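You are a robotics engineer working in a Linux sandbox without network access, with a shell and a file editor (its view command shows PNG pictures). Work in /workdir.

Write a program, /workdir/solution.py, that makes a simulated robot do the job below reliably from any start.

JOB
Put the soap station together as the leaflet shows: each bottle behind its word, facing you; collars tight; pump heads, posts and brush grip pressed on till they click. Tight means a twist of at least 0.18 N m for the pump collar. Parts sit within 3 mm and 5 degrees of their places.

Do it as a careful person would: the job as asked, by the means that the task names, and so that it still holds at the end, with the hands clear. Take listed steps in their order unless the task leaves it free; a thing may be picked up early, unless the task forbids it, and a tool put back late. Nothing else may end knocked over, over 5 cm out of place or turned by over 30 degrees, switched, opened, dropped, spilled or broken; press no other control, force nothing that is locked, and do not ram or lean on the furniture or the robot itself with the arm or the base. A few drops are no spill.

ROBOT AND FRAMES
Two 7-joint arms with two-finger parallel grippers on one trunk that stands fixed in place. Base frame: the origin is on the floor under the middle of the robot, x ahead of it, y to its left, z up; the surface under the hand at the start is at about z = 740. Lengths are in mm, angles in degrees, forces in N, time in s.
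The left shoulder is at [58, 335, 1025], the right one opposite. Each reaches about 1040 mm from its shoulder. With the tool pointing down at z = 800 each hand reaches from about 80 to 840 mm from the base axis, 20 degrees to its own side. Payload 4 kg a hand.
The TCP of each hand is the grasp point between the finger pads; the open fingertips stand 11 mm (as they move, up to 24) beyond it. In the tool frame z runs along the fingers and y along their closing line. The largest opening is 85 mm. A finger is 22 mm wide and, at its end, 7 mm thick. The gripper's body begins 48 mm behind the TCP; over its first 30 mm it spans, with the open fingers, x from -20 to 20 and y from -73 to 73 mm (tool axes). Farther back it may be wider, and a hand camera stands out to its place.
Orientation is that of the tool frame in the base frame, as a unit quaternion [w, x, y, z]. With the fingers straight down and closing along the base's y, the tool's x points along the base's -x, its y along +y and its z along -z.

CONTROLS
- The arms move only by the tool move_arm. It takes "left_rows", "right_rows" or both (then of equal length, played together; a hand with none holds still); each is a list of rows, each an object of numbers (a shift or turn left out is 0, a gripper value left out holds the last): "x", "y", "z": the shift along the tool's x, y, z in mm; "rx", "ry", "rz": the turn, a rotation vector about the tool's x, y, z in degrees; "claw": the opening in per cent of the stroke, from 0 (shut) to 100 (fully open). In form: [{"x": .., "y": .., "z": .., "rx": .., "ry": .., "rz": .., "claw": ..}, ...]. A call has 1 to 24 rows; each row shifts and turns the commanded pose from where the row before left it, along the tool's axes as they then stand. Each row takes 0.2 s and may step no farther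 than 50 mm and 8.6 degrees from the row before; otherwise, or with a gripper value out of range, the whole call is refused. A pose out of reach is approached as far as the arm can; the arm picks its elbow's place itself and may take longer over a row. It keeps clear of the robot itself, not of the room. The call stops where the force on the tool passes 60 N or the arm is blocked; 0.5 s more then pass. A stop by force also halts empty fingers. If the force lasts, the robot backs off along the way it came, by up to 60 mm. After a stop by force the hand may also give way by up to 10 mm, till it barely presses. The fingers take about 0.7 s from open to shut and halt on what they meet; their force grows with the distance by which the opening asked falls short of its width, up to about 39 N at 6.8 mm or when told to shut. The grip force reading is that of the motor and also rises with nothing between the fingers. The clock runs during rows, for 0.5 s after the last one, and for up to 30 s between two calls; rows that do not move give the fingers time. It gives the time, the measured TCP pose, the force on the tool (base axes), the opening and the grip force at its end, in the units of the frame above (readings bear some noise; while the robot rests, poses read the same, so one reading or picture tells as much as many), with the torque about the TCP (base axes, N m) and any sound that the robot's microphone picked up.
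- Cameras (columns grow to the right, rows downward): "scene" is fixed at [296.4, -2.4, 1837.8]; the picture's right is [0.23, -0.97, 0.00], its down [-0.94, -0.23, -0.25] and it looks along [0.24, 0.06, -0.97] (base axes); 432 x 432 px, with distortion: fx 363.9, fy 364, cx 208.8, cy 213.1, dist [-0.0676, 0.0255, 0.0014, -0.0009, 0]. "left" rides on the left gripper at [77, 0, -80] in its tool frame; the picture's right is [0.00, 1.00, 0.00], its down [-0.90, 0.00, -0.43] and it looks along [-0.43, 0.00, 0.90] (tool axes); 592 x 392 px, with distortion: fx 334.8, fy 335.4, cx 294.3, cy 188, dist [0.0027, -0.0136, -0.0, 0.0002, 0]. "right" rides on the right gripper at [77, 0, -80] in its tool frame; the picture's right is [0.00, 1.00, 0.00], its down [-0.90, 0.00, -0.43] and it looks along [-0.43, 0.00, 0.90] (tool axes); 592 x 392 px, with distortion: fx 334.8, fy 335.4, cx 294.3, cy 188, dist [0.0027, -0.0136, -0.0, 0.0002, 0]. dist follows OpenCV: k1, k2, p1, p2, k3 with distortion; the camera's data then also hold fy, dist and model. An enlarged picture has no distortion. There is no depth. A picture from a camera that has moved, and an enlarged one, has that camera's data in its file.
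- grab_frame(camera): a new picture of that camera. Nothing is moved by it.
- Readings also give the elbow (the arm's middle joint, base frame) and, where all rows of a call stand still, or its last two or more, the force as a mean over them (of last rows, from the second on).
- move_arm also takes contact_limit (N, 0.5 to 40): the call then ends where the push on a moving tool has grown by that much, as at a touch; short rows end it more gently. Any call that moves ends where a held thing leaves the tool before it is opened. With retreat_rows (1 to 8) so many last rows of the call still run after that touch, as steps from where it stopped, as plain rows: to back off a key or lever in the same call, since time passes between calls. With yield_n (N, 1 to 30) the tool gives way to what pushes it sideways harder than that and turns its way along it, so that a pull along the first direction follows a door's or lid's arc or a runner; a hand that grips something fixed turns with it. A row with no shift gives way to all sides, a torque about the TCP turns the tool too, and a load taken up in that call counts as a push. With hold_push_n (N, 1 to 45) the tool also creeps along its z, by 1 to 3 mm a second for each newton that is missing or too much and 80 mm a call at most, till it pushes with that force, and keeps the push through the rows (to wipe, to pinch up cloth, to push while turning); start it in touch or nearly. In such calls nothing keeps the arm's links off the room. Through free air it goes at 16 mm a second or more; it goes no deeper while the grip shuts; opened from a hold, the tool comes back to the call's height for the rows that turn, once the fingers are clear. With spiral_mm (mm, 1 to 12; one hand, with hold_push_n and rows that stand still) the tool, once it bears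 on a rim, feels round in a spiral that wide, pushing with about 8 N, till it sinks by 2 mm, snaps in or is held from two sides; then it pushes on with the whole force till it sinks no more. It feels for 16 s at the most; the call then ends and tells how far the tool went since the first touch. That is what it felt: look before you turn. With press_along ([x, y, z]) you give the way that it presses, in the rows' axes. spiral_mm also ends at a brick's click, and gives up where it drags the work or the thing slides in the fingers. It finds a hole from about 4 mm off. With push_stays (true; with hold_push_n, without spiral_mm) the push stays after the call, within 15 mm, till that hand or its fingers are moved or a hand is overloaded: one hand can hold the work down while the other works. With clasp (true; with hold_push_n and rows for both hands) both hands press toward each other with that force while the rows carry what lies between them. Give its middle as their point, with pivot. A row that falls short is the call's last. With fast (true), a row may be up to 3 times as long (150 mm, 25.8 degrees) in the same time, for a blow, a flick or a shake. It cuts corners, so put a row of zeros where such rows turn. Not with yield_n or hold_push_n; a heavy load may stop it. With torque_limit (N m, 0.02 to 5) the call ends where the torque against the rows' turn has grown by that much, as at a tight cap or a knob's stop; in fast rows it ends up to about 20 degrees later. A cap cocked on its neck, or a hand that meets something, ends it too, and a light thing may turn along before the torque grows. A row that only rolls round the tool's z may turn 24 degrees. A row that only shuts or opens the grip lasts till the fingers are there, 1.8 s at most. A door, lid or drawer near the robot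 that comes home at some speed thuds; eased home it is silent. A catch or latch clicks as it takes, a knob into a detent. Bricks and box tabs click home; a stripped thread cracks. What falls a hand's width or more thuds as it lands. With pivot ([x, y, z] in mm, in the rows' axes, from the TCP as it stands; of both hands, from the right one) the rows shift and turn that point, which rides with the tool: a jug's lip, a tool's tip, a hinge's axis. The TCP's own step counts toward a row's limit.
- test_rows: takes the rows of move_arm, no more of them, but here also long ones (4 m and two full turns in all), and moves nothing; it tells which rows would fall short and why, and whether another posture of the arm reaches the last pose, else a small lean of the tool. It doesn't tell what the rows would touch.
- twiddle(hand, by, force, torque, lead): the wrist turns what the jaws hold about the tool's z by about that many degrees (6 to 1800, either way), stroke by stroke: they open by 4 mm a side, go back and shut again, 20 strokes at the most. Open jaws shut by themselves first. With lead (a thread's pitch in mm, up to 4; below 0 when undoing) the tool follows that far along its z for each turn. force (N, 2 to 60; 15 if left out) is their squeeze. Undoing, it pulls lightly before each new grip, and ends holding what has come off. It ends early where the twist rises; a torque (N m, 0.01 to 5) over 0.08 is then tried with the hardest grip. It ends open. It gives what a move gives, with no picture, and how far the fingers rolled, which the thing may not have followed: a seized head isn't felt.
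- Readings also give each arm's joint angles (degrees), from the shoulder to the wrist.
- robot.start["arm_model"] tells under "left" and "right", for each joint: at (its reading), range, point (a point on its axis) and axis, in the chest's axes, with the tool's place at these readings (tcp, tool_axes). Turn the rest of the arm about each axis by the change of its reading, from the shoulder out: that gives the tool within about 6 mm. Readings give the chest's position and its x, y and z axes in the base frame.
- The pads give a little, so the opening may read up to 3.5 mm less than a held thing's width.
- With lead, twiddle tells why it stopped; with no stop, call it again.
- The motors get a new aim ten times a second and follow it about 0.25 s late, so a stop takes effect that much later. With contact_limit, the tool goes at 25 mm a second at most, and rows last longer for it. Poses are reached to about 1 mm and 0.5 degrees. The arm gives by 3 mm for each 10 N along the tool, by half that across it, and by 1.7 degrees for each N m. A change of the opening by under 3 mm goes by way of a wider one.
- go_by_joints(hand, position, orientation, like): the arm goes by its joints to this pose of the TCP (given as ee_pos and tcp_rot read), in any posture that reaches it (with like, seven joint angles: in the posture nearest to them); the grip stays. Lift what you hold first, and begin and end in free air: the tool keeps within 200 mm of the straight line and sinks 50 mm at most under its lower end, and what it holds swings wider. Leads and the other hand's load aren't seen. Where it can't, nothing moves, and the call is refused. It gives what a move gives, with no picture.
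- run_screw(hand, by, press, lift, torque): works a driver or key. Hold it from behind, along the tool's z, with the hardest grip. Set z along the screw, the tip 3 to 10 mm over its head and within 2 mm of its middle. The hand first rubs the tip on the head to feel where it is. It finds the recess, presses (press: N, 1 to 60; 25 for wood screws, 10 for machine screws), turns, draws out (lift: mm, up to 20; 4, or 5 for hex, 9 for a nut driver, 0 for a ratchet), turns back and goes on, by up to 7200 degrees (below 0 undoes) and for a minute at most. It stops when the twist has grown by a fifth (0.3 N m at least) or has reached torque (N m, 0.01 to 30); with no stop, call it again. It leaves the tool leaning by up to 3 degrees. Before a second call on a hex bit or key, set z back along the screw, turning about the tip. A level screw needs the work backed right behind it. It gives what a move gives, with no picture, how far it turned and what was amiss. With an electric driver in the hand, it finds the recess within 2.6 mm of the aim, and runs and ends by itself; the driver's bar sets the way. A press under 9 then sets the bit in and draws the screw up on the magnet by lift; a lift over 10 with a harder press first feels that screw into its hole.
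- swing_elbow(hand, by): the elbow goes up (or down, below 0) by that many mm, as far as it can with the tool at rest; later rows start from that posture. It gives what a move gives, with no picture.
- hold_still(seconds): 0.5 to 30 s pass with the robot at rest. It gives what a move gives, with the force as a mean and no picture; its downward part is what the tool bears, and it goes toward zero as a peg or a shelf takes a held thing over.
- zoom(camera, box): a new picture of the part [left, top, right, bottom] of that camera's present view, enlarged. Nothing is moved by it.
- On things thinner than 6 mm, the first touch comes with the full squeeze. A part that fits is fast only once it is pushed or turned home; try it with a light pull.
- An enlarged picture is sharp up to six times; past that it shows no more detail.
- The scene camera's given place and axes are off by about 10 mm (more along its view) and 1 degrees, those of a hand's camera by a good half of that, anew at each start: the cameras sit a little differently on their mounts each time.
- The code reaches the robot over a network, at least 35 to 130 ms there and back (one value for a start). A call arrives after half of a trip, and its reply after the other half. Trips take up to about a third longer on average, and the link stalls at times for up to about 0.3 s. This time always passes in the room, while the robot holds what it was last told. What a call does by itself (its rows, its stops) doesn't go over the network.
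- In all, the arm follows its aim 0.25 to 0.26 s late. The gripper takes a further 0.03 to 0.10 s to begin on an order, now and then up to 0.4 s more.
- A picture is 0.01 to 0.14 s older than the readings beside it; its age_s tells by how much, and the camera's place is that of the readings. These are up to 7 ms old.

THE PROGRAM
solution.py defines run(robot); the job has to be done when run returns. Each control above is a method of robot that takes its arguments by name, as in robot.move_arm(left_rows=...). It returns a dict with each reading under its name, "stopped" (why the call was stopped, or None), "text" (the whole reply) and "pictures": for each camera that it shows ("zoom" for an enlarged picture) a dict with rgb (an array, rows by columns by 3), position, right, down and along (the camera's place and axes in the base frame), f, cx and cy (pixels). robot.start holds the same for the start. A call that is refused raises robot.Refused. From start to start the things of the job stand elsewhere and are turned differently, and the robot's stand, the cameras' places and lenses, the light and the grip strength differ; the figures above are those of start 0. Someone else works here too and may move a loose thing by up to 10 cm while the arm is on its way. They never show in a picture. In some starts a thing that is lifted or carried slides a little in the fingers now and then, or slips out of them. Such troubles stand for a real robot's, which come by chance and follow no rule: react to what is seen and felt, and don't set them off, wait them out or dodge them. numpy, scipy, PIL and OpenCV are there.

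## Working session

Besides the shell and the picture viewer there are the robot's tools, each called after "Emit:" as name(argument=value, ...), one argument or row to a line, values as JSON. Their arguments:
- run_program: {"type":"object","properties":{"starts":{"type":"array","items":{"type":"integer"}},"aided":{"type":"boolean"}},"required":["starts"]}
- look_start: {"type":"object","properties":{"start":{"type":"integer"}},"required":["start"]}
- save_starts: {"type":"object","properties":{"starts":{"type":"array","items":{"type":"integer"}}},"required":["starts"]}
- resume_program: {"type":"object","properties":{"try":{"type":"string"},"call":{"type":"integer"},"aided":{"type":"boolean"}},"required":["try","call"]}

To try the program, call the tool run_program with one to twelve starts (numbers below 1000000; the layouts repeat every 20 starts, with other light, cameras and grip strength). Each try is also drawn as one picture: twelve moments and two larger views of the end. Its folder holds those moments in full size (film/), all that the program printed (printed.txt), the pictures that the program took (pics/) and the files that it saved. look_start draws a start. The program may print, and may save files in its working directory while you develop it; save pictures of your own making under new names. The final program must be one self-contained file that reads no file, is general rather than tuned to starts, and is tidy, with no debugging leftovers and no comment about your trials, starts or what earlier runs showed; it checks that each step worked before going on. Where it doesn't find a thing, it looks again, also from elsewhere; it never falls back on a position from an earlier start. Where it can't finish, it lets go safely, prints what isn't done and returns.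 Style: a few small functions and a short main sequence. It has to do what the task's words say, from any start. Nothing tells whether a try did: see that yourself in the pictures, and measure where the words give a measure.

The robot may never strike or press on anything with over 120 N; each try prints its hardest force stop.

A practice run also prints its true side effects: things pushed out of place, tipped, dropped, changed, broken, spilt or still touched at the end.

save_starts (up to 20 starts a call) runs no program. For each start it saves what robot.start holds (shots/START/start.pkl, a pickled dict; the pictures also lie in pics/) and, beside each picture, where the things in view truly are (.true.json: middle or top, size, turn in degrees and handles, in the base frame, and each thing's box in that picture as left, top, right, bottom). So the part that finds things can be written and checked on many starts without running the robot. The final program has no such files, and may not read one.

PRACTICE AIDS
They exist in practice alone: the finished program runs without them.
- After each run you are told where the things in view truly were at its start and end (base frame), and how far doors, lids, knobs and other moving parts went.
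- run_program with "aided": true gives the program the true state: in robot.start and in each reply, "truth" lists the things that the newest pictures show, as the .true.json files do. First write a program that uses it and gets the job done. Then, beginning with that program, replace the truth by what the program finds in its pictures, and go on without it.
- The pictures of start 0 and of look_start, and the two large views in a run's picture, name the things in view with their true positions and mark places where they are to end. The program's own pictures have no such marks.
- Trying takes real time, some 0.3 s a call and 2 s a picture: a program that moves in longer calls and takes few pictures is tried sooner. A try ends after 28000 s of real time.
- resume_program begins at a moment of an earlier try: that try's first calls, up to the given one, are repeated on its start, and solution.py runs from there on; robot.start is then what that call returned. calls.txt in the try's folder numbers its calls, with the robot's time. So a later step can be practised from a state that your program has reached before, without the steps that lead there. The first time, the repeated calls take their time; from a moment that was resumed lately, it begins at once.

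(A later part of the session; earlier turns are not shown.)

Emit:
run_program(
  starts=[2,8,9,19],
  aided=true,
)

```text
start 2: the program ran to its end; ended at 101 s after 36 calls; force stops 0; side effects: none; picture: runs/010_start2/film.png
truly, at the start (base frame, mm): soap station base middle [523.0, -20.0, 764.0], turned -90.0 degrees; white soap bottle middle [512.0, 372.0, 795.0], turned -108.0 degrees; pump insert middle [616.0, 309.0, 810.0], turned 125.0 degrees; teal soap bottle middle [336.0, 176.0, 795.0], turned -35.0 degrees; pump insert middle [651.0, 260.0, 810.0], turned 125.0 degrees; sponge divider middle [502.0, -244.0, 783.0], turned -106.0 degrees; sponge grate middle [474.0, -460.0, 754.0], turned 106.0 degrees; brush head middle [371.0, -262.0, 762.0], turned 97.0 degrees; cloth rail middle [371.0, -20.0, 746.0], turned -60.0 degrees; pump collar middle [278.0, -26.0, 749.0], turned -6.0 degrees; pump head middle [417.0, 170.0, 749.0], turned -6.0 degrees; rail post middle [485.0, -302.0, 811.0], turned 74.0 degrees; pump collar middle [288.0, -170.0, 749.0], turned 148.0 degrees; pump head middle [334.0, 101.0, 749.0], turned -68.0 degrees; rail post middle [471.0, -353.0, 811.0], turned 74.0 degrees; brush grip middle [330.0, -386.0, 756.0], turned -69.0 degrees
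truly, at the end (base frame, mm): soap station base middle [523.0, -20.0, 764.0], turned -90.0 degrees; white soap bottle middle [512.0, 372.0, 795.0], turned -108.0 degrees; pump insert middle [616.0, 309.0, 810.0], turned 125.0 degrees; teal soap bottle middle [336.0, 176.0, 795.0], turned -35.0 degrees; pump insert middle [651.0, 260.0, 810.0], turned 125.0 degrees; sponge divider middle [502.0, -244.0, 783.0], turned -106.0 degrees; sponge grate middle [474.0, -460.0, 754.0], turned 106.0 degrees; brush head middle [371.0, -262.0, 762.0], turned 97.0 degrees; cloth rail middle [371.0, -20.0, 746.0], turned -60.0 degrees; pump collar middle [278.0, -26.0, 749.0], turned -6.0 degrees; pump head middle [417.0, 170.0, 749.0], turned -6.0 degrees; rail post middle [485.0, -302.0, 811.0], turned 74.0 degrees; pump collar middle [288.0, -170.0, 749.0], turned 148.0 degrees; pump head middle [334.0, 101.0, 749.0], turned -68.0 degrees; rail post middle [471.0, -353.0, 811.0], turned 74.0 degrees; brush grip middle [330.0, -386.0, 756.0], turned -69.0 degrees

start 8: the program ran to its end; ended at 99 s after 36 calls; force stops 0; side effects: none; picture: runs/010_start8/film.png
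truly, at the start (base frame, mm): soap station base middle [555.0, 153.0, 764.0], turned -92.0 degrees; white soap bottle middle [405.0, 545.0, 795.0], turned -125.0 degrees; pump insert middle [565.0, 461.0, 810.0], turned 98.0 degrees; teal soap bottle middle [386.0, 393.0, 795.0], turned -96.0 degrees; pump insert middle [573.0, 402.0, 810.0], turned 98.0 degrees; sponge divider middle [580.0, -62.0, 783.0], turned -103.0 degrees; sponge grate middle [339.0, -339.0, 754.0], turned -77.0 degrees; brush head middle [394.0, -69.0, 762.0], turned 179.0 degrees; cloth rail middle [281.0, -175.0, 746.0], turned 85.0 degrees; pump collar middle [332.0, 293.0, 749.0], turned 37.0 degrees; pump head middle [474.0, 350.0, 749.0], turned 133.0 degrees; rail post middle [567.0, -120.0, 811.0], turned 77.0 degrees; pump collar middle [308.0, -35.0, 749.0], turned -177.0 degrees; pump head middle [398.0, 316.0, 749.0], turned 139.0 degrees; rail post middle [555.0, -172.0, 811.0], turned 77.0 degrees; brush grip middle [342.0, -135.0, 756.0], turned -15.0 degrees
truly, at the end (base frame, mm): soap station base middle [555.0, 153.0, 764.0], turned -92.0 degrees; white soap bottle middle [405.0, 545.0, 795.0], turned -125.0 degrees; pump insert middle [565.0, 461.0, 810.0], turned 98.0 degrees; teal soap bottle middle [386.0, 393.0, 795.0], turned -96.0 degrees; pump insert middle [573.0, 402.0, 810.0], turned 98.0 degrees; sponge divider middle [580.0, -62.0, 783.0], turned -103.0 degrees; sponge grate middle [339.0, -339.0, 754.0], turned -77.0 degrees; brush head middle [394.0, -69.0, 762.0], turned 179.0 degrees; cloth rail middle [281.0, -175.0, 746.0], turned 85.0 degrees; pump collar middle [332.0, 293.0, 749.0], turned 37.0 degrees; pump head middle [474.0, 350.0, 749.0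], turned 133.0 degrees; rail post middle [567.0, -120.0, 811.0], turned 77.0 degrees; pump collar middle [308.0, -35.0, 749.0], turned -177.0 degrees; pump head middle [398.0, 316.0, 749.0], turned 139.0 degrees; rail post middle [555.0, -172.0, 811.0], turned 77.0 degrees; brush grip middle [342.0, -135.0, 756.0], turned -15.0 degrees

start 9: the program ran to its end; ended at 84 s after 36 calls; force stops 0; side effects: none; picture: runs/010_start9/film.png
truly, at the start (base frame, mm): soap station base middle [475.0, -22.0, 764.0], turned 178.0 degrees; white soap bottle middle [323.0, 366.0, 795.0], turned -178.0 degrees; pump insert middle [610.0, 189.0, 810.0], turned 89.0 degrees; teal soap bottle middle [498.0, 115.0, 795.0], turned 41.0 degrees; pump insert middle [609.0, 129.0, 810.0], turned 89.0 degrees; sponge divider middle [521.0, -319.0, 783.0], turned -100.0 degrees; sponge grate middle [367.0, -437.0, 754.0], turned 121.0 degrees; brush head middle [505.0, -152.0, 762.0], turned 120.0 degrees; cloth rail middle [297.0, -286.0, 746.0], turned -74.0 degrees; pump collar middle [418.0, 261.0, 749.0], turned -74.0 degrees; pump head middle [297.0, 156.0, 749.0], turned -133.0 degrees; rail post middle [510.0, -378.0, 811.0], turned 80.0 degrees; pump collar middle [286.0, -54.0, 749.0], turned 4.0 degrees; pump head middle [388.0, -155.0, 749.0], turned -163.0 degrees; rail post middle [501.0, -430.0, 811.0], turned 80.0 degrees; brush grip middle [393.0, -263.0, 756.0], turned 154.0 degrees
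truly, at the end (base frame, mm): soap station base middle [475.0, -22.0, 764.0], turned 178.0 degrees; white soap bottle middle [323.0, 366.0, 795.0], turned -178.0 degrees; pump insert middle [610.0, 189.0, 810.0], turned 89.0 degrees; teal soap bottle middle [498.0, 115.0, 795.0], turned 41.0 degrees; sponge divider middle [521.0, -319.0, 783.0], turned -100.0 degrees; sponge grate middle [367.0, -437.0, 754.0], turned 121.0 degrees; brush head middle [505.0, -152.0, 762.0], turned 120.0 degrees; cloth rail middle [297.0, -286.0, 746.0], turned -74.0 degrees; pump collar middle [418.0, 261.0, 749.0], turned -74.0 degrees; pump head middle [297.0, 156.0, 749.0], turned -133.0 degrees; rail post middle [510.0, -378.0, 811.0], turned 80.0 degrees; pump collar middle [286.0, -54.0, 749.0], turned 4.0 degrees; pump head middle [388.0, -155.0, 749.0], turned -163.0 degrees; rail post middle [501.0, -430.0, 811.0], turned 80.0 degrees; brush grip middle [393.0, -263.0, 756.0], turned 154.0 degrees; post holder middle [511.0, -373.0, 753.0], turned -100.0 degrees

start 19: the program crashed; ended at 61 s after 34 calls; force stops 0; side effects: none; picture: runs/010_start19/film.png
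truly, at the start (base frame, mm): soap station base middle [723.0, 35.0, 764.0], turned 90.0 degrees; white soap bottle middle [718.0, 431.0, 795.0], turned -86.0 degrees; pump insert middle [742.0, 308.0, 810.0], turned 89.0 degrees; teal soap bottle middle [513.0, 166.0, 795.0], turned 69.0 degrees; pump insert middle [741.0, 248.0, 810.0], turned 89.0 degrees; sponge divider middle [716.0, -192.0, 783.0], turned -70.0 degrees; sponge grate middle [501.0, -107.0, 754.0], turned -170.0 degrees; brush head middle [573.0, -223.0, 762.0], turned 169.0 degrees; cloth rail middle [410.0, -183.0, 746.0], turned 90.0 degrees; pump collar middle [603.0, 269.0, 749.0], turned 161.0 degrees; pump head middle [596.0, 339.0, 749.0], turned -61.0 degrees; rail post middle [737.0, -248.0, 811.0], turned 110.0 degrees; pump collar middle [595.0, 132.0, 749.0], turned 152.0 degrees; pump head middle [512.0, 27.0, 749.0], turned -41.0 degrees; rail post middle [755.0, -298.0, 811.0], turned 110.0 degrees; brush grip middle [512.0, -347.0, 756.0], turned -157.0 degrees
truly, at the end (base frame, mm): soap station base middle [723.0, 35.0, 764.0], turned 90.0 degrees; white soap bottle middle [718.0, 431.0, 795.0], turned -86.0 degrees; pump insert middle [742.0, 308.0, 810.0], turned 89.0 degrees; teal soap bottle middle [513.0, 166.0, 795.0], turned 69.0 degrees; pump insert middle [741.0, 248.0, 810.0], turned 89.0 degrees; sponge divider middle [716.0, -192.0, 783.0], turned -70.0 degrees; sponge grate middle [501.0, -107.0, 754.0], turned -170.0 degrees; brush head middle [573.0, -223.0, 762.0], turned 169.0 degrees; cloth rail middle [410.0, -183.0, 746.0], turned 90.0 degrees; pump collar middle [603.0, 269.0, 749.0], turned 161.0 degrees; pump head middle [596.0, 339.0, 749.0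], turned -61.0 degrees; rail post middle [737.0, -248.0, 811.0], turned 110.0 degrees; pump collar middle [595.0, 132.0, 749.0], turned 152.0 degrees; pump head middle [512.0, 27.0, 749.0], turned -41.0 degrees; rail post middle [755.0, -298.0, 811.0], turned 110.0 degrees; brush grip middle [512.0, -347.0, 756.0], turned -157.0 degrees
Traceback (most recent call last):
  File "solution.py", line 740, in run
    t0 = time.process_time(); _run(_Spy(robot)); log('cpu', time.process_time() - t0)
                              ~~~~^^^^^^^^^^^^^
  File "solution.py", line 701, in run
    survey(bench)
    ~~~~~~^^^^^^^
  File "solution.py", line 696, in survey
    take_stock(bench)
    ~~~~~~~~~~^^^^^^^
  File "solution.py", line 665, in take_stock
    raise Unfinished("I don't see all the parts")
<run_path>.Unfinished: I don't see all the parts
```

```bash
cd /workdir; cut -c1-220 runs/010_start2/log.txt | grep -v picture; for s in 8 9 19; do echo == $s; grep -E "calibrate|found|leaflet|WHITE|TEAL|cpu|reach" runs/010_start$s/log.txt | cut -c1-200; done
```

```text
   0     l [ 375.9   11.7 1029. ] F [ 0.2  0.1 -0.3] w 85.10 j [ 50  20   8  85  -3  75 138] 
   0     r [ 475.  -476.9 1079.2] F [-0.2  0.  -0.2] w 85.10 j [  16   22   54   80  -18   86 -143] 
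   6     l [ 349.9  470.3 1090. ] F [0.2 0.1 0.2] w 85.10 j [-73   4 -51  96   3  82 147] 
  22     r [ 350.3 -470.  1089.8] F [ 0.6  0.3 -0.1] w 85.10 j [-71   4 -48  96   3  82 148] 
  23     l [ 350.1  470.3 1090. ] F [-0.3  0.4  0.1] w 85.10 j [-73   4 -50  96   4  82 146] 
  23    move [ 350.  470. 1090.] err [-0.3  0.1  0.  -0.1  0.2 -0.2]
  26     l [ 640.5  432.3 1061.6] F [ 0.4 -0.1  0.9] w 85.10 j [-25  46 -44  43  31  98 136] 
  26    move [ 640.  430. 1060.] err [-1.8  1.5 -1.6  0.2 -0.4 -0.4]
  28     l [ 630.1  111.  1039.7] F [-0.9 -0.7 -0.4] w 85.10 j [  8  51 -48  39  36  99 136] 
  28    move [ 630.  110. 1040.] err [-0.2  1.   0.3 -0.2 -0.4 -0.2]
  31     l [ 351.1  130.2 1089.4] F [-0.1 -0.4 -0.2] w 85.10 j [-19  15 -69  91  15  84 135] 
  31    move [ 350.  130. 1090.] err [-1.1  0.3  0.6 -0.4 -0.3 -0.4]
  37     l [ 351.4  130.4 1089.8] F [ 0.3 -1.2 -0.7] w 85.10 j [  4   8 -35  92   5  82 -34] 
  37    move [ 350.  130. 1090.] err [ 1.4 -0.5  0.2  0.   0.1 -0.5]
  40     l [ 631.2  111.2 1039.7] F [0.7 0.3 0.7] w 85.10 j [ 13  47 -25  39  18  96 -37] 
  40    move [ 630.  110. 1040.] err [ 1.4 -1.   0.3 -0.1  0.1 -0.3]
  43     l [ 640.1  432.2 1060.5] F [ 0.4 -1.2 -1.1] w 85.10 j [-18  42 -21  43  14  96 -37] 
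  43    move [ 640.  430. 1060.] err [ 1.5 -1.6 -0.5  0.1  0.1 -0.2]
  45     l [ 348.3  469.9 1090.1] F [0.6 0.6 1.4] w 85.10 j [-41   2 -15  97   0  82 -30] 
  45    move [ 350.  470. 1090.] err [-1.  -1.3 -0.1 -0.2  0.  -0.4]
  45 calibrate left 0.28 [np.float64(0.6844850065189049), np.float64(0.8159965034965035), np.float64(0.8131291028446389)] [ 3.9  2.7 14.7 -0.5 -0.1  0.2] [522.6 -19.9 740.   -0.   -0.  -90. ] [ 77.   -0.2 -80.4 -20.  -20
  48     r [ 350.3 -469.7 1089.7] F [-0.4  0.1 -1. ] w 85.10 j [-71   4 -48  96   3  81 148] 
  48    move [ 350. -470. 1090.] err [ 0.1  0.4  0.3  0.1 -0.5  0.1]
  52     r [ 638.8 -431.1 1060.8] F [-0.3  0.5  0.2] w 85.10 j [-24  46 -45  44  32  99 136] 
  52    move [ 640. -430. 1060.] err [ 0.2 -1.6 -0.8  0.5 -0.4 -0. ]
  54     r [ 628.4 -109.9 1039.4] F [-0.1  0.2 -0.7] w 85.10 j [  7  51 -48  40  36  99 136] 
  54    move [ 630. -110. 1040.] err [ 1.6 -0.1  0.6  0.2 -0.1 -0.2]
  57     r [ 349.  -131.  1088.3] F [0.9 0.4 0.4] w 85.10 j [-20  15 -69  91  15  84 135] 
  57    move [ 350. -130. 1090.] err [ 1.1 -0.9  1.7  0.5  0.1  0. ]
  63     r [ 349.6 -130.  1089.2] F [ 0.3  0.4 -0.4] w 85.10 j [  4   8 -35  92   5  82 -35] 
  63    move [ 350. -130. 1090.] err [-0.4 -0.   0.8 -0.2  0.1  0.4]
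  66     r [ 628.9 -110.  1037.7] F [ 0.2  0.5 -0.5] w 85.10 j [ 13  47 -25  40  18  96 -37] 
  66    move [ 630. -110. 1040.] err [-1.1  0.2  2.3 -0.3  0.1 -0. ]
  68     r [ 640.1 -429.6 1060.2] F [-0.1 -0.2  0.1] w 85.10 j [-17  43 -21  43  14  96 -36] 
  68    move [ 640. -430. 1060.] err [-0.2 -0.4 -0.2 -0.3 -0.  -0. ]
  70     r [ 349.3 -469.5 1089.2] F [-1.   0.6  0.2] w 85.10 j [-40   2 -15  97   0  81 -30] 
  70    move [ 350. -470. 1090.] err [-0.8  0.3  0.8  0.2  0.2  0.1]
  70 calibrate right 0.31 [np.float64(0.6847487772343264), np.float64(0.8151260504201681), np.float64(0.8152414709791759)] [ 1.9 -7.2  2.3  0.1  0.3 -0. ] [523.6 -20.1 740.   -0.   -0.  -90. ] [ 77.   -0.2 -80.7 -20.  -2
  70 found BASE [np.float64(0.66), np.float64(0.28), np.float64(0.27)] [524. -20. 740.  -0.  -0. -90.]
  70 found TEAL [np.float64(0.54), np.float64(0.1), np.float64(0.09)] [336.  176.  740.    0.    0.   51.3]
  70 found WHITE [np.float64(0.55), np.float64(0.13), np.float64(0.09)] [512. 372. 740.   0.   0.  74.]
  70 found GRATE [np.float64(0.68), np.float64(0.34), np.float64(0.28)] [ 476.  -460.   740.     0.     0.   106.4]
  70 found RAIL [np.float64(0.75), np.float64(0.43), np.float64(0.33)] [372.  -20.  740.    0.    0.  120.5]
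  70 found BRUSH [np.float64(0.45), np.float64(0.12), np.float64(0.09)] [ 372. -262.  740.    0.    0.    0.]
  70 found GRIP [np.float64(0.66), np.float64(0.14), np.float64(0.12)] [ 332. -388.  740.    0.    0.    0.]
  70 found COLLAR [np.float64(0.85), np.float64(0.83), np.float64(0.09)] [278. -26. 740.   0.   0.   0.]
  70 found COLLAR [np.float64(0.83), np.float64(0.09), np.float64(0.07)] [ 288. -170.  740.    0.    0.    0.]
  70 found HEAD [np.float64(0.46), np.float64(0.44), np.float64(0.12)] [420.  186.  740.    0.    0.   -7.3]
  70 found HEAD [np.float64(0.44), np.float64(0.12), np.float64(0.12)] [350.  106.  740.    0.    0.  -69.3]
  70 found DIVIDER [np.float64(0.65), np.float64(0.36), np.float64(0.34)] [ 502.  -244.   752.     0.     0.    73.8]
  70 found INSERT [np.float64(0.4), np.float64(0.39), np.float64(0.16)] [616. 308. 750.   0.   0.   0.]
  70 found INSERT [np.float64(0.39), np.float64(0.16), np.float64(0.12)] [650. 260. 750.   0.   0.   0.]
  70 found POST [np.float64(0.5), np.float64(0.48), np.float64(0.13)] [ 472. -354.  752.    0.    0.    0.]
  70 found POST [np.float64(0.48), np.float64(0.13), np.float64(0.13)] [ 486. -302.  752.    0.    0.    0.]
  70 FIT survey BASE 0.80 [523.2 -20.  764. ] yaw -89.9 tilt 0.0 | off [0.2 0.  0. ] true yaw -90.00 tilt 0
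  70 FIT survey TEAL 0.64 [335.3 175.9 795. ] yaw 54.8 tilt 0.0 | off [-0.7 -0.1  0. ] true yaw -35.00 tilt 0
  70 FIT survey WHITE 0.84 [512.1 371.6 795. ] yaw 72.8 tilt 0.0 | off [ 0.1 -0.4  0. ] true yaw -108.00 tilt 0
  70 FIT survey GRATE 0.77 [ 475.3 -460.8  754. ] yaw 106.6 tilt 0.0 | off [ 1.3 -0.8  0. ] true yaw 106.00 tilt 0
  70 FIT survey RAIL 0.89 [371.6 -20.  746. ] yaw 119.6 tilt 0.0 | off [ 0.6 -0.   0. ] true yaw -60.00 tilt 0
  70 FIT survey BRUSH 0.80 [ 372.7 -262.8  762. ] yaw -0.8 tilt 0.0 | off [ 1.7 -0.8  0. ] true yaw 97.00 tilt 0
  70 FIT survey GRIP 0.88 [ 330.7 -386.5  756. ] yaw 6.6 tilt 0.0 | off [ 0.7 -0.5  0. ] true yaw -69.00 tilt 0
  70 FIT survey COLLAR 0.74 [277.9 -26.8 749. ] yaw 0.3 tilt 0.0 | off [-0.1 -0.8  0. ] true yaw -6.00 tilt 0
  70 FIT survey COLLAR 0.80 [ 289.1 -171.1  749. ] yaw 0.4 tilt 0.0 | off [ 1.1 -1.1  0. ] true yaw 148.00 tilt 0
  70 FIT survey HEAD 0.83 [417.5 169.8 749.5] yaw -6.3 tilt 0.0 | off [ 0.5 -0.2  0.5] true yaw -6.00 tilt 0
  70 FIT survey HEAD 0.80 [334.7 100.7 749.5] yaw -68.7 tilt 0.0 | off [ 0.7 -0.3  0.5] true yaw -68.00 tilt 0
  70 FIT survey DIVIDER 0.72 [ 502.4 -244.2  783. ] yaw 73.4 tilt 0.0 | off [ 0.4 -0.2  0. ] true yaw -106.00 tilt 0
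  70 FIT survey INSERT 0.82 [615.7 309.3 810. ] yaw -2.6 tilt 0.0 | off [-0.3  0.3  0. ] true yaw 125.00 tilt 0
  70 FIT survey INSERT 0.82 [650.4 260.2 810. ] yaw -1.6 tilt 0.0 | off [-0.6  0.2  0. ] true yaw 125.00 tilt 0
  70 FIT survey POST 0.85 [ 471.8 -353.4  811. ] yaw 0.0 tilt 0.0 | off [ 0.8 -0.4  0. ] true yaw 74.00 tilt 0
  70 FIT survey POST 0.90 [ 486.5 -302.4  811. ] yaw 1.4 tilt 0.0 | off [ 1.5 -0.4  0. ] true yaw 74.00 tilt 0
  70 leaflet 664.00
  70 TEAL 54.81 [np.float32(0.0052967537), np.float32(0.005019668), None, np.float32(0.0155198155)]
  70 WHITE 72.85 [np.float32(0.0039279163), np.float32(0.004058426), np.float32(0.0059609613), np.float32(0.0034300056)]
  70 test left 5 every row is in reach
  70 test left 4 left hand would fall short: row 2, 3 (row 2: joint 4 at its end (1 is at the shoulder); short by 46.0 mm and 10.0 degrees; no clear posture reaches the last pose from here)
  70 cpu 57.67
== 8
  43 calibrate left 0.23 [np.float64(0.823394495412844), np.float64(0.8231253577561534), np.float64(0.8229733600687482)] [ -1.4   4.2 -11.6  -0.2  -0.2   0. ] [554.8 154.5 740.   -0.   -0.  -92.1] [ 7
  69 calibrate right 0.25 [np.float64(0.790994623655914), np.float64(0.8146106133700896), np.float64(0.8131034482758621)] [ 5.4  3.9 -3.   0.1  0.3  0.5] [552.3 154.2 740.   -0.   -0.  -91.8] [ 76.8  
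  69 found BASE [np.float64(0.65), np.float64(0.28), np.float64(0.27)] [554. 154. 740.  -0.  -0. -92.]
  69 found TEAL [np.float64(0.6), np.float64(0.08), np.float64(0.07)] [386.  394.  740.    0.    0.   85.4]
  69 found WHITE [np.float64(0.6), np.float64(0.13), np.float64(0.11)] [404.  546.  740.    0.    0.   51.3]
  69 found GRATE [np.float64(0.61), np.float64(0.29), np.float64(0.25)] [ 338.  -340.   740.     0.     0.   102.8]
  69 found RAIL [np.float64(0.72), np.float64(0.41), np.float64(0.34)] [ 280.  -176.   740.     0.     0.    84.3]
  69 found BRUSH [np.float64(0.45), np.float64(0.14), np.float64(0.07)] [394. -68. 740.   0.   0.   0.]
  69 found GRIP [np.float64(0.58), np.float64(0.16), np.float64(0.11)] [ 340. -136.  740.    0.    0.    0.]
  69 found COLLAR [np.float64(0.81), np.float64(0.79), np.float64(0.12)] [332. 294. 740.   0.   0.   0.]
  69 found COLLAR [np.float64(0.79), np.float64(0.12), np.float64(0.11)] [306. -34. 740.   0.   0.   0.]
  69 found HEAD [np.float64(0.41), np.float64(0.36), np.float64(0.13)] [462.  340.  740.    0.    0.  133.4]
  69 found HEAD [np.float64(0.36), np.float64(0.13), np.float64(0.11)] [386.  306.  740.    0.    0.  138.2]
  69 found DIVIDER [np.float64(0.45), np.float64(0.26), np.float64(0.26)] [580.  -62.  752.    0.    0.   78.1]
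  69 found INSERT [np.float64(0.44), np.float64(0.41), np.float64(0.16)] [572. 402. 750.   0.   0.   0.]
  69 found INSERT [np.float64(0.41), np.float64(0.16), np.float64(0.13)] [566. 462. 750.   0.   0.   0.]
  69 found POST [np.float64(0.35), np.float64(0.28), np.float64(0.16)] [ 566. -120.  752.    0.    0.    0.]
  69 found POST [np.float64(0.28), np.float64(0.16), np.float64(0.15)] [ 554. -172.  752.    0.    0.    0.]
  69 FIT survey TEAL 0.67 [385.5 395.1 795. ] yaw 85.2 tilt 0.0 | off [-0.5  2.1  0. ] true yaw -96.00 tilt 0
  69 FIT survey WHITE 0.89 [404.3 546.4 795. ] yaw 55.0 tilt 0.0 | off [-0.7  1.4  0. ] true yaw -125.00 tilt 0
  69 leaflet 662.00
  69 TEAL 85.19 [np.float32(0.0057507707), np.float32(0.00500781), None, np.float32(0.0056373873)]
  69 WHITE 55.02 [np.float32(0.003719661), np.float32(0.0029779938), None, np.float32(0.0030257637)]
  69 test left 5 every row is in reach
  69 test left 4 left hand would fall short: row 2, 3 (row 2: joint 4 at its end (1 is at the shoulder); short by 45.0 mm and 9.0 degrees; no clear posture reaches the last pose from here)
  69 cpu 58.82
== 9
  30 calibrate left 0.42 [np.float64(0.8462214411247804), np.float64(0.8511198945981555), np.float64(0.8497363796133568)] [ 3.9 -0.2  2.6  0.5 -0.2 -0. ] [474.4 -22.7 740.    0.    0.  177.5] [ 77.   
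  53 calibrate right 0.35 [np.float64(0.8711610486891386), np.float64(0.875186846038864), np.float64(0.875794986906098)] [-0.9  0.3 -4.2 -0.4  0.3 -0.1] [476.  -21.5 740.    0.    0.  177.5] [ 76.8  -
  53 found BASE [np.float64(0.61), np.float64(0.28), np.float64(0.27)] [476. -22. 740.   0.   0. 178.]
  53 found TEAL [np.float64(0.6), np.float64(0.1), np.float64(0.1)] [498.  114.  740.    0.    0.   39.9]
  53 found WHITE [np.float64(0.6), np.float64(0.1), np.float64(0.1)] [322. 366. 740.   0.   0.   0.]
  53 found GRATE [np.float64(0.68), np.float64(0.35), np.float64(0.28)] [ 368.  -436.   740.     0.     0.   120.6]
  53 found RAIL [np.float64(0.77), np.float64(0.41), np.float64(0.32)] [ 298. -286.  740.    0.    0.  106.]
  53 found BRUSH [np.float64(0.47), np.float64(0.1), np.float64(0.08)] [ 506. -152.  740.    0.    0.    0.]
  53 found GRIP [np.float64(0.66), np.float64(0.1), np.float64(0.1)] [ 394. -264.  740.    0.    0.    0.]
  53 found COLLAR [np.float64(0.82), np.float64(0.74), np.float64(0.17)] [418. 262. 740.   0.   0.   0.]
  53 found COLLAR [np.float64(0.74), np.float64(0.17), np.float64(0.09)] [286. -54. 740.   0.   0.   0.]
  53 found HEAD [np.float64(0.44), np.float64(0.34), np.float64(0.16)] [ 394.  -170.   740.    -0.    -0.  -159.8]
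  53 found HEAD [np.float64(0.34), np.float64(0.16), np.float64(0.16)] [ 308.   146.   740.    -0.    -0.  -131.2]
  53 found DIVIDER [np.float64(0.67), np.float64(0.37), np.float64(0.36)] [ 522.  -320.   752.     0.     0.    78.1]
  53 found INSERT [np.float64(0.38), np.float64(0.37), np.float64(0.1)] [610. 128. 750.   0.   0.   0.]
  53 found INSERT [np.float64(0.37), np.float64(0.1), np.float64(0.1)] [610. 188. 750.   0.   0.   0.]
  53 found POST [np.float64(0.35), np.float64(0.33), np.float64(0.22)] [ 502. -430.  752.    0.    0.    0.]
  53 found POST [np.float64(0.33), np.float64(0.22), np.float64(0.16)] [ 512. -378.  752.    0.    0.    0.]
  53 FIT survey TEAL 0.60 [498. 114. 795.] yaw 42.9 tilt 0.0 | off [ 0. -1.  0.] true yaw 41.00 tilt 0
  53 FIT survey WHITE 0.74 [322.3 364.8 795. ] yaw 2.0 tilt 0.0 | off [-0.7 -1.2  0. ] true yaw -178.00 tilt 0
  53 leaflet 696.00
  53 TEAL 42.86 [np.float32(0.011048753), np.float32(0.0045989323), np.float32(0.00495885), np.float32(0.0050107874)]
  53 WHITE 2.04 [np.float32(0.0034970609), np.float32(0.0018535919), np.float32(0.008170234), None]
  53 test left 5 every row is in reach
  53 test left 4 left hand would fall short: row 2, 3 (row 2: joint 4 at its end (1 is at the shoulder); short by 46.0 mm and 10.0 degrees; no clear posture reaches the last pose from here)
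  53 cpu 57.45
== 19
  37 calibrate left 0.32 [np.float64(0.6523929471032746), np.float64(0.7175188600167645), np.float64(0.7519832985386221)] [ 1.5 -0.1 -0.4 -0.7  1.   0.1] [723.9  33.1 740.    0.    0.   90.1] [ 77.   
  61 calibrate right 0.39 [np.float64(0.8256637168141593), np.float64(0.8251996450754214), np.float64(0.8245224344735673)] [-1.5 -1.9 -8.8 -0.1 -0.1  0.4] [721.9  36.6 740.    0.    0.   90.1] [ 77.  
  61 found BASE [np.float64(0.57), np.float64(0.3), np.float64(0.24)] [722.  36. 740.   0.   0.  90.]
  61 found TEAL [np.float64(0.52), np.float64(0.07), np.float64(0.06)] [512.  166.  740.    0.    0.   68.4]
  61 found WHITE [np.float64(0.4), np.float64(0.16), np.float64(0.11)] [720.  430.  740.    0.    0.    5.7]
  61 found GRATE [np.float64(0.62), np.float64(0.25), np.float64(0.24)] [ 500.  -106.   740.     0.     0.    10.6]
  61 found RAIL [np.float64(0.72), np.float64(0.41), np.float64(0.33)] [ 410.  -182.   740.     0.     0.    89.2]
  61 found BRUSH [np.float64(0.47), np.float64(0.11), np.float64(0.07)] [ 574. -222.  740.    0.    0.    0.]
  61 found GRIP [np.float64(0.67), np.float64(0.11), np.float64(0.07)] [ 512. -348.  740.    0.    0.    0.]
  61 found COLLAR [np.float64(0.8), np.float64(0.74), np.float64(0.16)] [604. 270. 740.   0.   0.   0.]
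  61 found COLLAR [np.float64(0.74), np.float64(0.16), np.float64(0.13)] [596. 132. 740.   0.   0.   0.]
  61 found HEAD [np.float64(0.36), np.float64(0.28), np.float64(0.12)] [610.  346.  740.    0.    0.  -59.8]
  61 found HEAD [np.float64(0.28), np.float64(0.12), np.float64(0.12)] [520.   40.  740.    0.    0.  -35.9]
  61 found DIVIDER [np.float64(0.53), np.float64(0.3), np.float64(0.29)] [ 714.  -192.   752.     0.     0.   112.8]
  61 found INSERT [np.float64(0.28), np.float64(0.18), np.float64(0.14)] [744. 246. 750.   0.   0.   0.]
```

```bash
cd /workdir && ls && wc -l src/* && cat src/a_shapes.py src/b_parts.py
```

```text
build.sh
dev
mont.py
pics
runs
shots
solution.py
src
start0
  174 src/a_shapes.py
   79 src/b_parts.py
  153 src/c_see.py
   88 src/d_find.py
  122 src/e_arm.py
   80 src/f_bench.py
   11 src/g_job.py
   33 src/z_dev.py
  740 total
"""Put the soap station together with two arms and their hand cameras.

Every thing is a small solid model. The models are matched to the pictures to find the things,
and the same models give the clearance for choosing grasps. Lengths are mm, angles degrees.
"""
import functools
import itertools

import cv2
import numpy as np
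from numpy.linalg import inv, norm
from scipy.spatial.transform import Rotation

TABLE = 740.0


class Unfinished(Exception):
    """A step can't be done."""


# ---------------------------------------------------------------- poses

def pose(at=(0, 0, 0), yaw=0.0, pitch=0.0):
    cy, sy, cp, sp = (f(np.radians(a)) for a in (yaw, pitch) for f in (np.cos, np.sin))
    return np.array([[cy * cp, -sy, cy * sp, at[0]], [sy * cp, cy, sy * sp, at[1]],
                     [-sp, 0, cp, at[2]], [0, 0, 0, 1]])


def nudge(step):
    """The pose of a shift and a rotation vector, six numbers."""
    T = pose(step[:3])
    T[:3, :3] = Rotation.from_rotvec(step[3:], degrees=True).as_matrix()
    return T


def step_of(T):
    return np.r_[T[:3, 3], Rotation.from_matrix(T[:3, :3]).as_rotvec(degrees=True)]


def apply(T, points):
    return np.asarray(points, float) @ T[:3, :3].T + T[:3, 3]


def raised(T, height):
    return pose((0, 0, height)) @ T


def yaw_of(T):
    return np.degrees(np.arctan2(-T[0, 1], T[1, 1]))


def wrap(angle):
    return (angle + 180) % 360 - 180


# ---------------------------------------------------------------- shapes

def box(x0, x1, y0, y1, z0, z1, corner=0.0, fillet=0.0):
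    return (x0 + x1) / 2, (y0 + y1) / 2, (x1 - x0) / 2, (y1 - y0) / 2, z0, z1, corner, fillet, 1


def disc(radius, z0, z1, x=0.0, y=0.0, fillet=0.0):
    return x, y, radius, radius, z0, z1, radius, fillet, 1


def cut(solid):
    """The solid as a hollow, open at the top."""
    return *solid[:-1], -1


def outline(x, y, a, b, corner, spacing):
    """Points round a rounded rectangle, with their outward normals."""
    points, normals = [], []
    for quarter, (along, across) in enumerate([(b, a), (a, b)] * 2):
        count = int(np.ceil(2 * (along - corner) / spacing))
        side = np.c_[np.full(count, across), (along - corner) * ((2 * np.arange(count) + 1) / count - 1)]
        arc = max(5, int(1.6 * corner / spacing)) if corner > 2 else 1
        angles = (np.arange(arc) + 0.5) * np.pi / 2 / arc
        fan = np.c_[np.cos(angles), np.sin(angles)]
        turn = pose(yaw=90 * quarter)[:2, :2].T
        points.append(np.r_[side, [across - corner, along - corner] + corner * fan] @ turn + (x, y))
        normals.append(np.r_[np.tile([1, 0], (count, 1)), fan] @ turn)
    return np.concatenate(points), np.concatenate(normals)


def rounded(a, b, radius):
    """Signed distance from a rounded corner, given those from its two faces."""
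    a, b = a + radius, b + radius
    return np.hypot(np.maximum(a, 0), np.maximum(b, 0)) + np.minimum(np.maximum(a, b), 0) - radius


class Shape:
    """Upright rounded boxes, added and cut in their order. The origin is the middle of the foot."""

    def __init__(self, *solids):
        self.solids = np.array(solids, float)
        self.spacing = 2 + self.solids[:, 2:4].max() / 50
        self.outlines = [outline(*s[:4], s[6], self.spacing) for s in self.solids]
        self.skin = np.concatenate([self.hoops(s) for s in self.solids if s[8] > 0])
        self.radius = norm(self.skin[:, :2], axis=1).max()
        self.height = self.skin[:, 2].max()

    @staticmethod
    def hoops(solid):
        ring = outline(*solid[:4], solid[6], 14)[0]
        heights = np.linspace(solid[4], solid[5], int((solid[5] - solid[4]) / 20) + 2)
        return np.c_[np.tile(ring, (len(heights), 1)), heights.repeat(len(ring))]

    def distance(self, points):
        """Signed distance of the points from the surface."""
        x, y, a, b, z0, z1, corner, fillet, sign = self.solids.T[:, :, None]
        flat = rounded(abs(points[:, 0] - x) - a, abs(points[:, 1] - y) - b, corner)
        whole = rounded(flat, np.maximum(z0 - points[:, 2], np.where(sign > 0, points[:, 2] - z1, -1e3)), fillet)
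        total = np.inf
        for each, added in zip(whole, sign[:, 0] > 0):
            total = np.minimum(total, each) if added else np.maximum(total, -each)
        return total

    def edges(self, eye):
        """Rims and contours as they may show from eye: points and their directions."""
        points, directions = [], []
        for solid, (ring, normal) in zip(self.solids, self.outlines):
            z0, z1, corner, fillet = solid[4:8]
            facing = ((eye[:2] - ring) * normal).sum(1)
            for z, up in ((z1, 1), (z0, -1)):
                slope = np.arctan2(-up * facing, eye[2] - z)
                keep = slope > -0.1 if fillet > 1.5 else np.ones(len(ring), bool)
                slope = np.where(slope > 0, slope.clip(None, np.pi / 2), np.pi / 4 * (fillet <= 1.5))
                rim = np.c_[ring - fillet * (1 - np.cos(slope))[:, None] * normal,
                            z - up * fillet * (1 - np.sin(slope))]
                points.append(rim[keep])
                directions.append(np.c_[-normal[:, 1], normal[:, 0], 0 * slope][keep])
            heights = np.arange(z0 + fillet + 2, z1 - fillet - 1, self.spacing)
            for spot in self.contour(solid, eye):
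                points.append(np.c_[np.tile(spot, (len(heights), 1)), heights])
                directions.append(np.tile([0, 0, 1], (len(heights), 1)))
        return np.concatenate(points), np.concatenate(directions)

    @staticmethod
    def contour(solid, eye):
        """The two spots of a solid's outline that rays from eye just touch."""
        middle, corner = solid[:2], solid[6]
        hubs = middle + (solid[2:4] - corner) * [[1, 1], [1, -1], [-1, -1], [-1, 1]]
        rays = (hubs - eye[:2]) @ [1, 1j]
        if (abs(eye[:2] - middle) < solid[2:4] + 1).all():
            return []
        spots = []
        for side in (1, -1):
            touch = rays * np.exp(1j * side * np.arcsin(corner / abs(rays)))
            k = np.argmax(side * np.angle(touch / rays.mean()))
            out = 1j * side * touch[k] / abs(touch[k])
            spots.append(hubs[k] + corner * np.array([out.real, out.imag]))
        return spots


def fingertip(opening):
    """How far the fingertips stand beyond the TCP."""
    return 24 - 57 * (1 - np.cos(np.arcsin(opening / 114 - 0.087)))


def fingers(opening):
    """Both fingers with their links, as solids in the tool frame."""
    tip, half = fingertip(opening), opening / 2
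    parts = [(11, half, half + 8, tip - 38, tip), (11, half + 5, half + 15, tip - 38, tip - 12),
             (13, half + 3, half + 21, tip - 46, tip - 36), (14, half + 3, half + 32, tip - 60, tip - 44),
             (19, 18 + half / 4, 52 + half / 2, -75, tip - 58)]
    return [box(-x, x, *sorted((side * y0, side * y1)), z0, z1) for x, y0, y1, z0, z1 in parts for side in (1, -1)]


@functools.lru_cache(None)
def hand(opening):
    """The whole hand with camera and wrist, in the tool frame."""
    return Shape(*fingers(opening), box(-20, 20, -25, 25, -78, -48), box(-30, 30, -70, 70, -100, -75),
                 disc(45, -200, -90), box(52, 102, -23, 23, -110, -68))


# ---------------------------------------------------------------- the parts

class Kind(Shape):
    """A shape with its colour, the turn after which it looks the same, and how it is held and seated.

    grip: height of the fingertips on it; width: between the fingers; grip_yaws: ways the fingers may close;
    rests: height of its foot while it waits; entry: how far above its seat it first meets its place;
    click: it has to be pressed till it clicks; word: a patch that bears a word.
    """

    def __init__(self, *solids, colour=None, period=0, grip=0, width=0, grip_yaws=range(0, 360, 30),
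                 grip_at=(0, 0), rests=0, entry=0, click=False, word=None):
        super().__init__(*solids)
        self.colour, self.period, self.rests, self.word = colour, period, rests, word
        self.grip, self.width, self.grip_yaws, self.grip_at = grip, width, grip_yaws, grip_at
        self.entry, self.click = entry, click


def patch(corner, along, across):
    return corner + np.mgrid[0:1:20j, 0:1:8j].transpose(1, 2, 0) @ [along, across]


def bottle(colour):
    return Kind(box(-26, 26, -26, 26, 0, 94, corner=4, fillet=4), disc(12.5, 94, 110), cut(disc(9.5, 90, 110)),
                colour=colour, period=90, grip=96, width=25, entry=22,
                word=patch((-19, -26, 43), (38, 0, 0), (0, 0, 12)))


ACROSS = (90, 270)
BASE = Kind(box(-152, 152, -65, 65, 0, 34), cut(box(-147.5, 20.2, -60.2, 34.2, 12, 34)),
            cut(box(24.8, 79.3, -40.2, 14.2, 12, 34)), cut(box(91, 145.5, -40.2, 14.2, 12, 34)),
            disc(29.3, 12, 21, -105.2, -13), cut(disc(26, 12, 21, -105.2, -13)),
            disc(4, 34, 48, -138.1, 52), disc(4, 34, 48, 1.9, 52),
            colour="grey", period=360, grip=14, width=5, grip_yaws=ACROSS, grip_at=(22.5, 0))
GRATE = Kind(box(-34, 34, -45, 45, 0, 6), *(cut(box(-28, 28, y - 2.8, y + 2.8, 0, 6)) for y in np.arange(-2.5, 3) * 13.7),
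             box(-12, 12, -6, 6, 6, 28), colour="teal", period=180, grip=9, width=24, grip_yaws=ACROSS, entry=22)
DIVIDER = Kind(box(-3, 3, -46, 46, 0, 62), colour="teal", period=180, grip=38, width=6, grip_yaws=ACROSS,
               rests=12, entry=22)
BRUSH = Kind(disc(24, 0, 18, fillet=2), disc(25, 18, 33, fillet=1), disc(5, 33, 44), colour="brown", grip=19, width=50, entry=9)
GRIP = Kind(disc(13, 0, 12), disc(18, 12, 32, fillet=4), colour="brown", grip=10, width=36, entry=11, click=True)
WHITE, TEAL = bottle("white"), bottle("teal")
INSERT = Kind(disc(2.5, 0, 58), disc(8, 58, 86), disc(12.5, 86, 88), disc(7, 88, 102), disc(4.5, 102, 120),
              colour="steel", grip=91, width=14, rests=10, entry=86)
COLLAR = Kind(disc(16.5, 0, 18, fillet=1), cut(disc(7.7, 0, 18)), colour="steel", grip=2.5, width=34, entry=42)
HEAD = Kind(disc(12.5, 0, 19, fillet=2), box(-3, 3, -42, -11, 11, 17, corner=3, fillet=3), colour="black", period=360,
            grip=2.5, width=25, grip_yaws=(60, 90, 120, 240, 270, 300), entry=12, click=True)
POST = Kind(disc(7.5, 0, 105), disc(4, 105, 118), colour="steel", grip=75, width=15, rests=12, entry=14, click=True)
RAIL = Kind(box(-83, 83, -9, 9, 0, 12, corner=2, fillet=1), cut(disc(4.5, 0, 12, -70)), cut(disc(4.5, 0, 12, 70)),
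            colour="teal", period=180, grip=2.5, width=18, grip_yaws=(0, 180), entry=13)

HOLDER = Shape(box(-68, 68, -40, 40, 0, 8), box(-58, 58, -28, 28, 8, 96))
BOARD = Shape(box(-85, 118, -52, 52, 0, 12), box(74, 83, -42, 42, 12, 30), box(90, 99, -42, 42, 12, 30))
LEAFLET = Shape(box(0, 300, -270, 270, -60, 0))
TABLE_TOP = Shape(box(150, 1100, -900, 900, TABLE - 30, TABLE))

# The leaflet's steps in their order: name, kind, and its seat in the frame of the base.
STEPS = [("sponge grate", GRATE, (-16.15, -13, 12)), ("sponge divider", DIVIDER, (-60, -13, 12)),
         ("brush head", BRUSH, (-105.2, -13, 12)), ("brush grip", GRIP, (-105.2, -13, 45)),
         ("HANDS bottle", WHITE, (52.1, -13, 12)), ("DISHES bottle", TEAL, (118.2, -13, 12)),
         ("DISHES insert", INSERT, (118.2, -13, 36)), ("HANDS insert", INSERT, (52.1, -13, 36)),
         ("DISHES collar", COLLAR, (118.2, -13, 114)), ("HANDS collar", COLLAR, (52.1, -13, 114)),
         ("DISHES pump head", HEAD, (118.2, -13, 144)), ("HANDS pump head", HEAD, (52.1, -13, 144)),
         ("left post", POST, (-138.1, 52, 34)), ("right post", POST, (1.9, 52, 34)),
         ("cloth rail", RAIL, (-68.1, 52, 139))]


class Thing:
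    def __init__(self, kind, T):
        self.kind, self.T = kind, T

    def distance(self, points):
        return self.kind.distance(apply(inv(self.T), points))


def clearance(points, things):
    """Distance of each point from the nearest of the things."""
    return np.min([thing.distance(points) for thing in things] + [np.full(len(points), 1e3)], axis=0)
```

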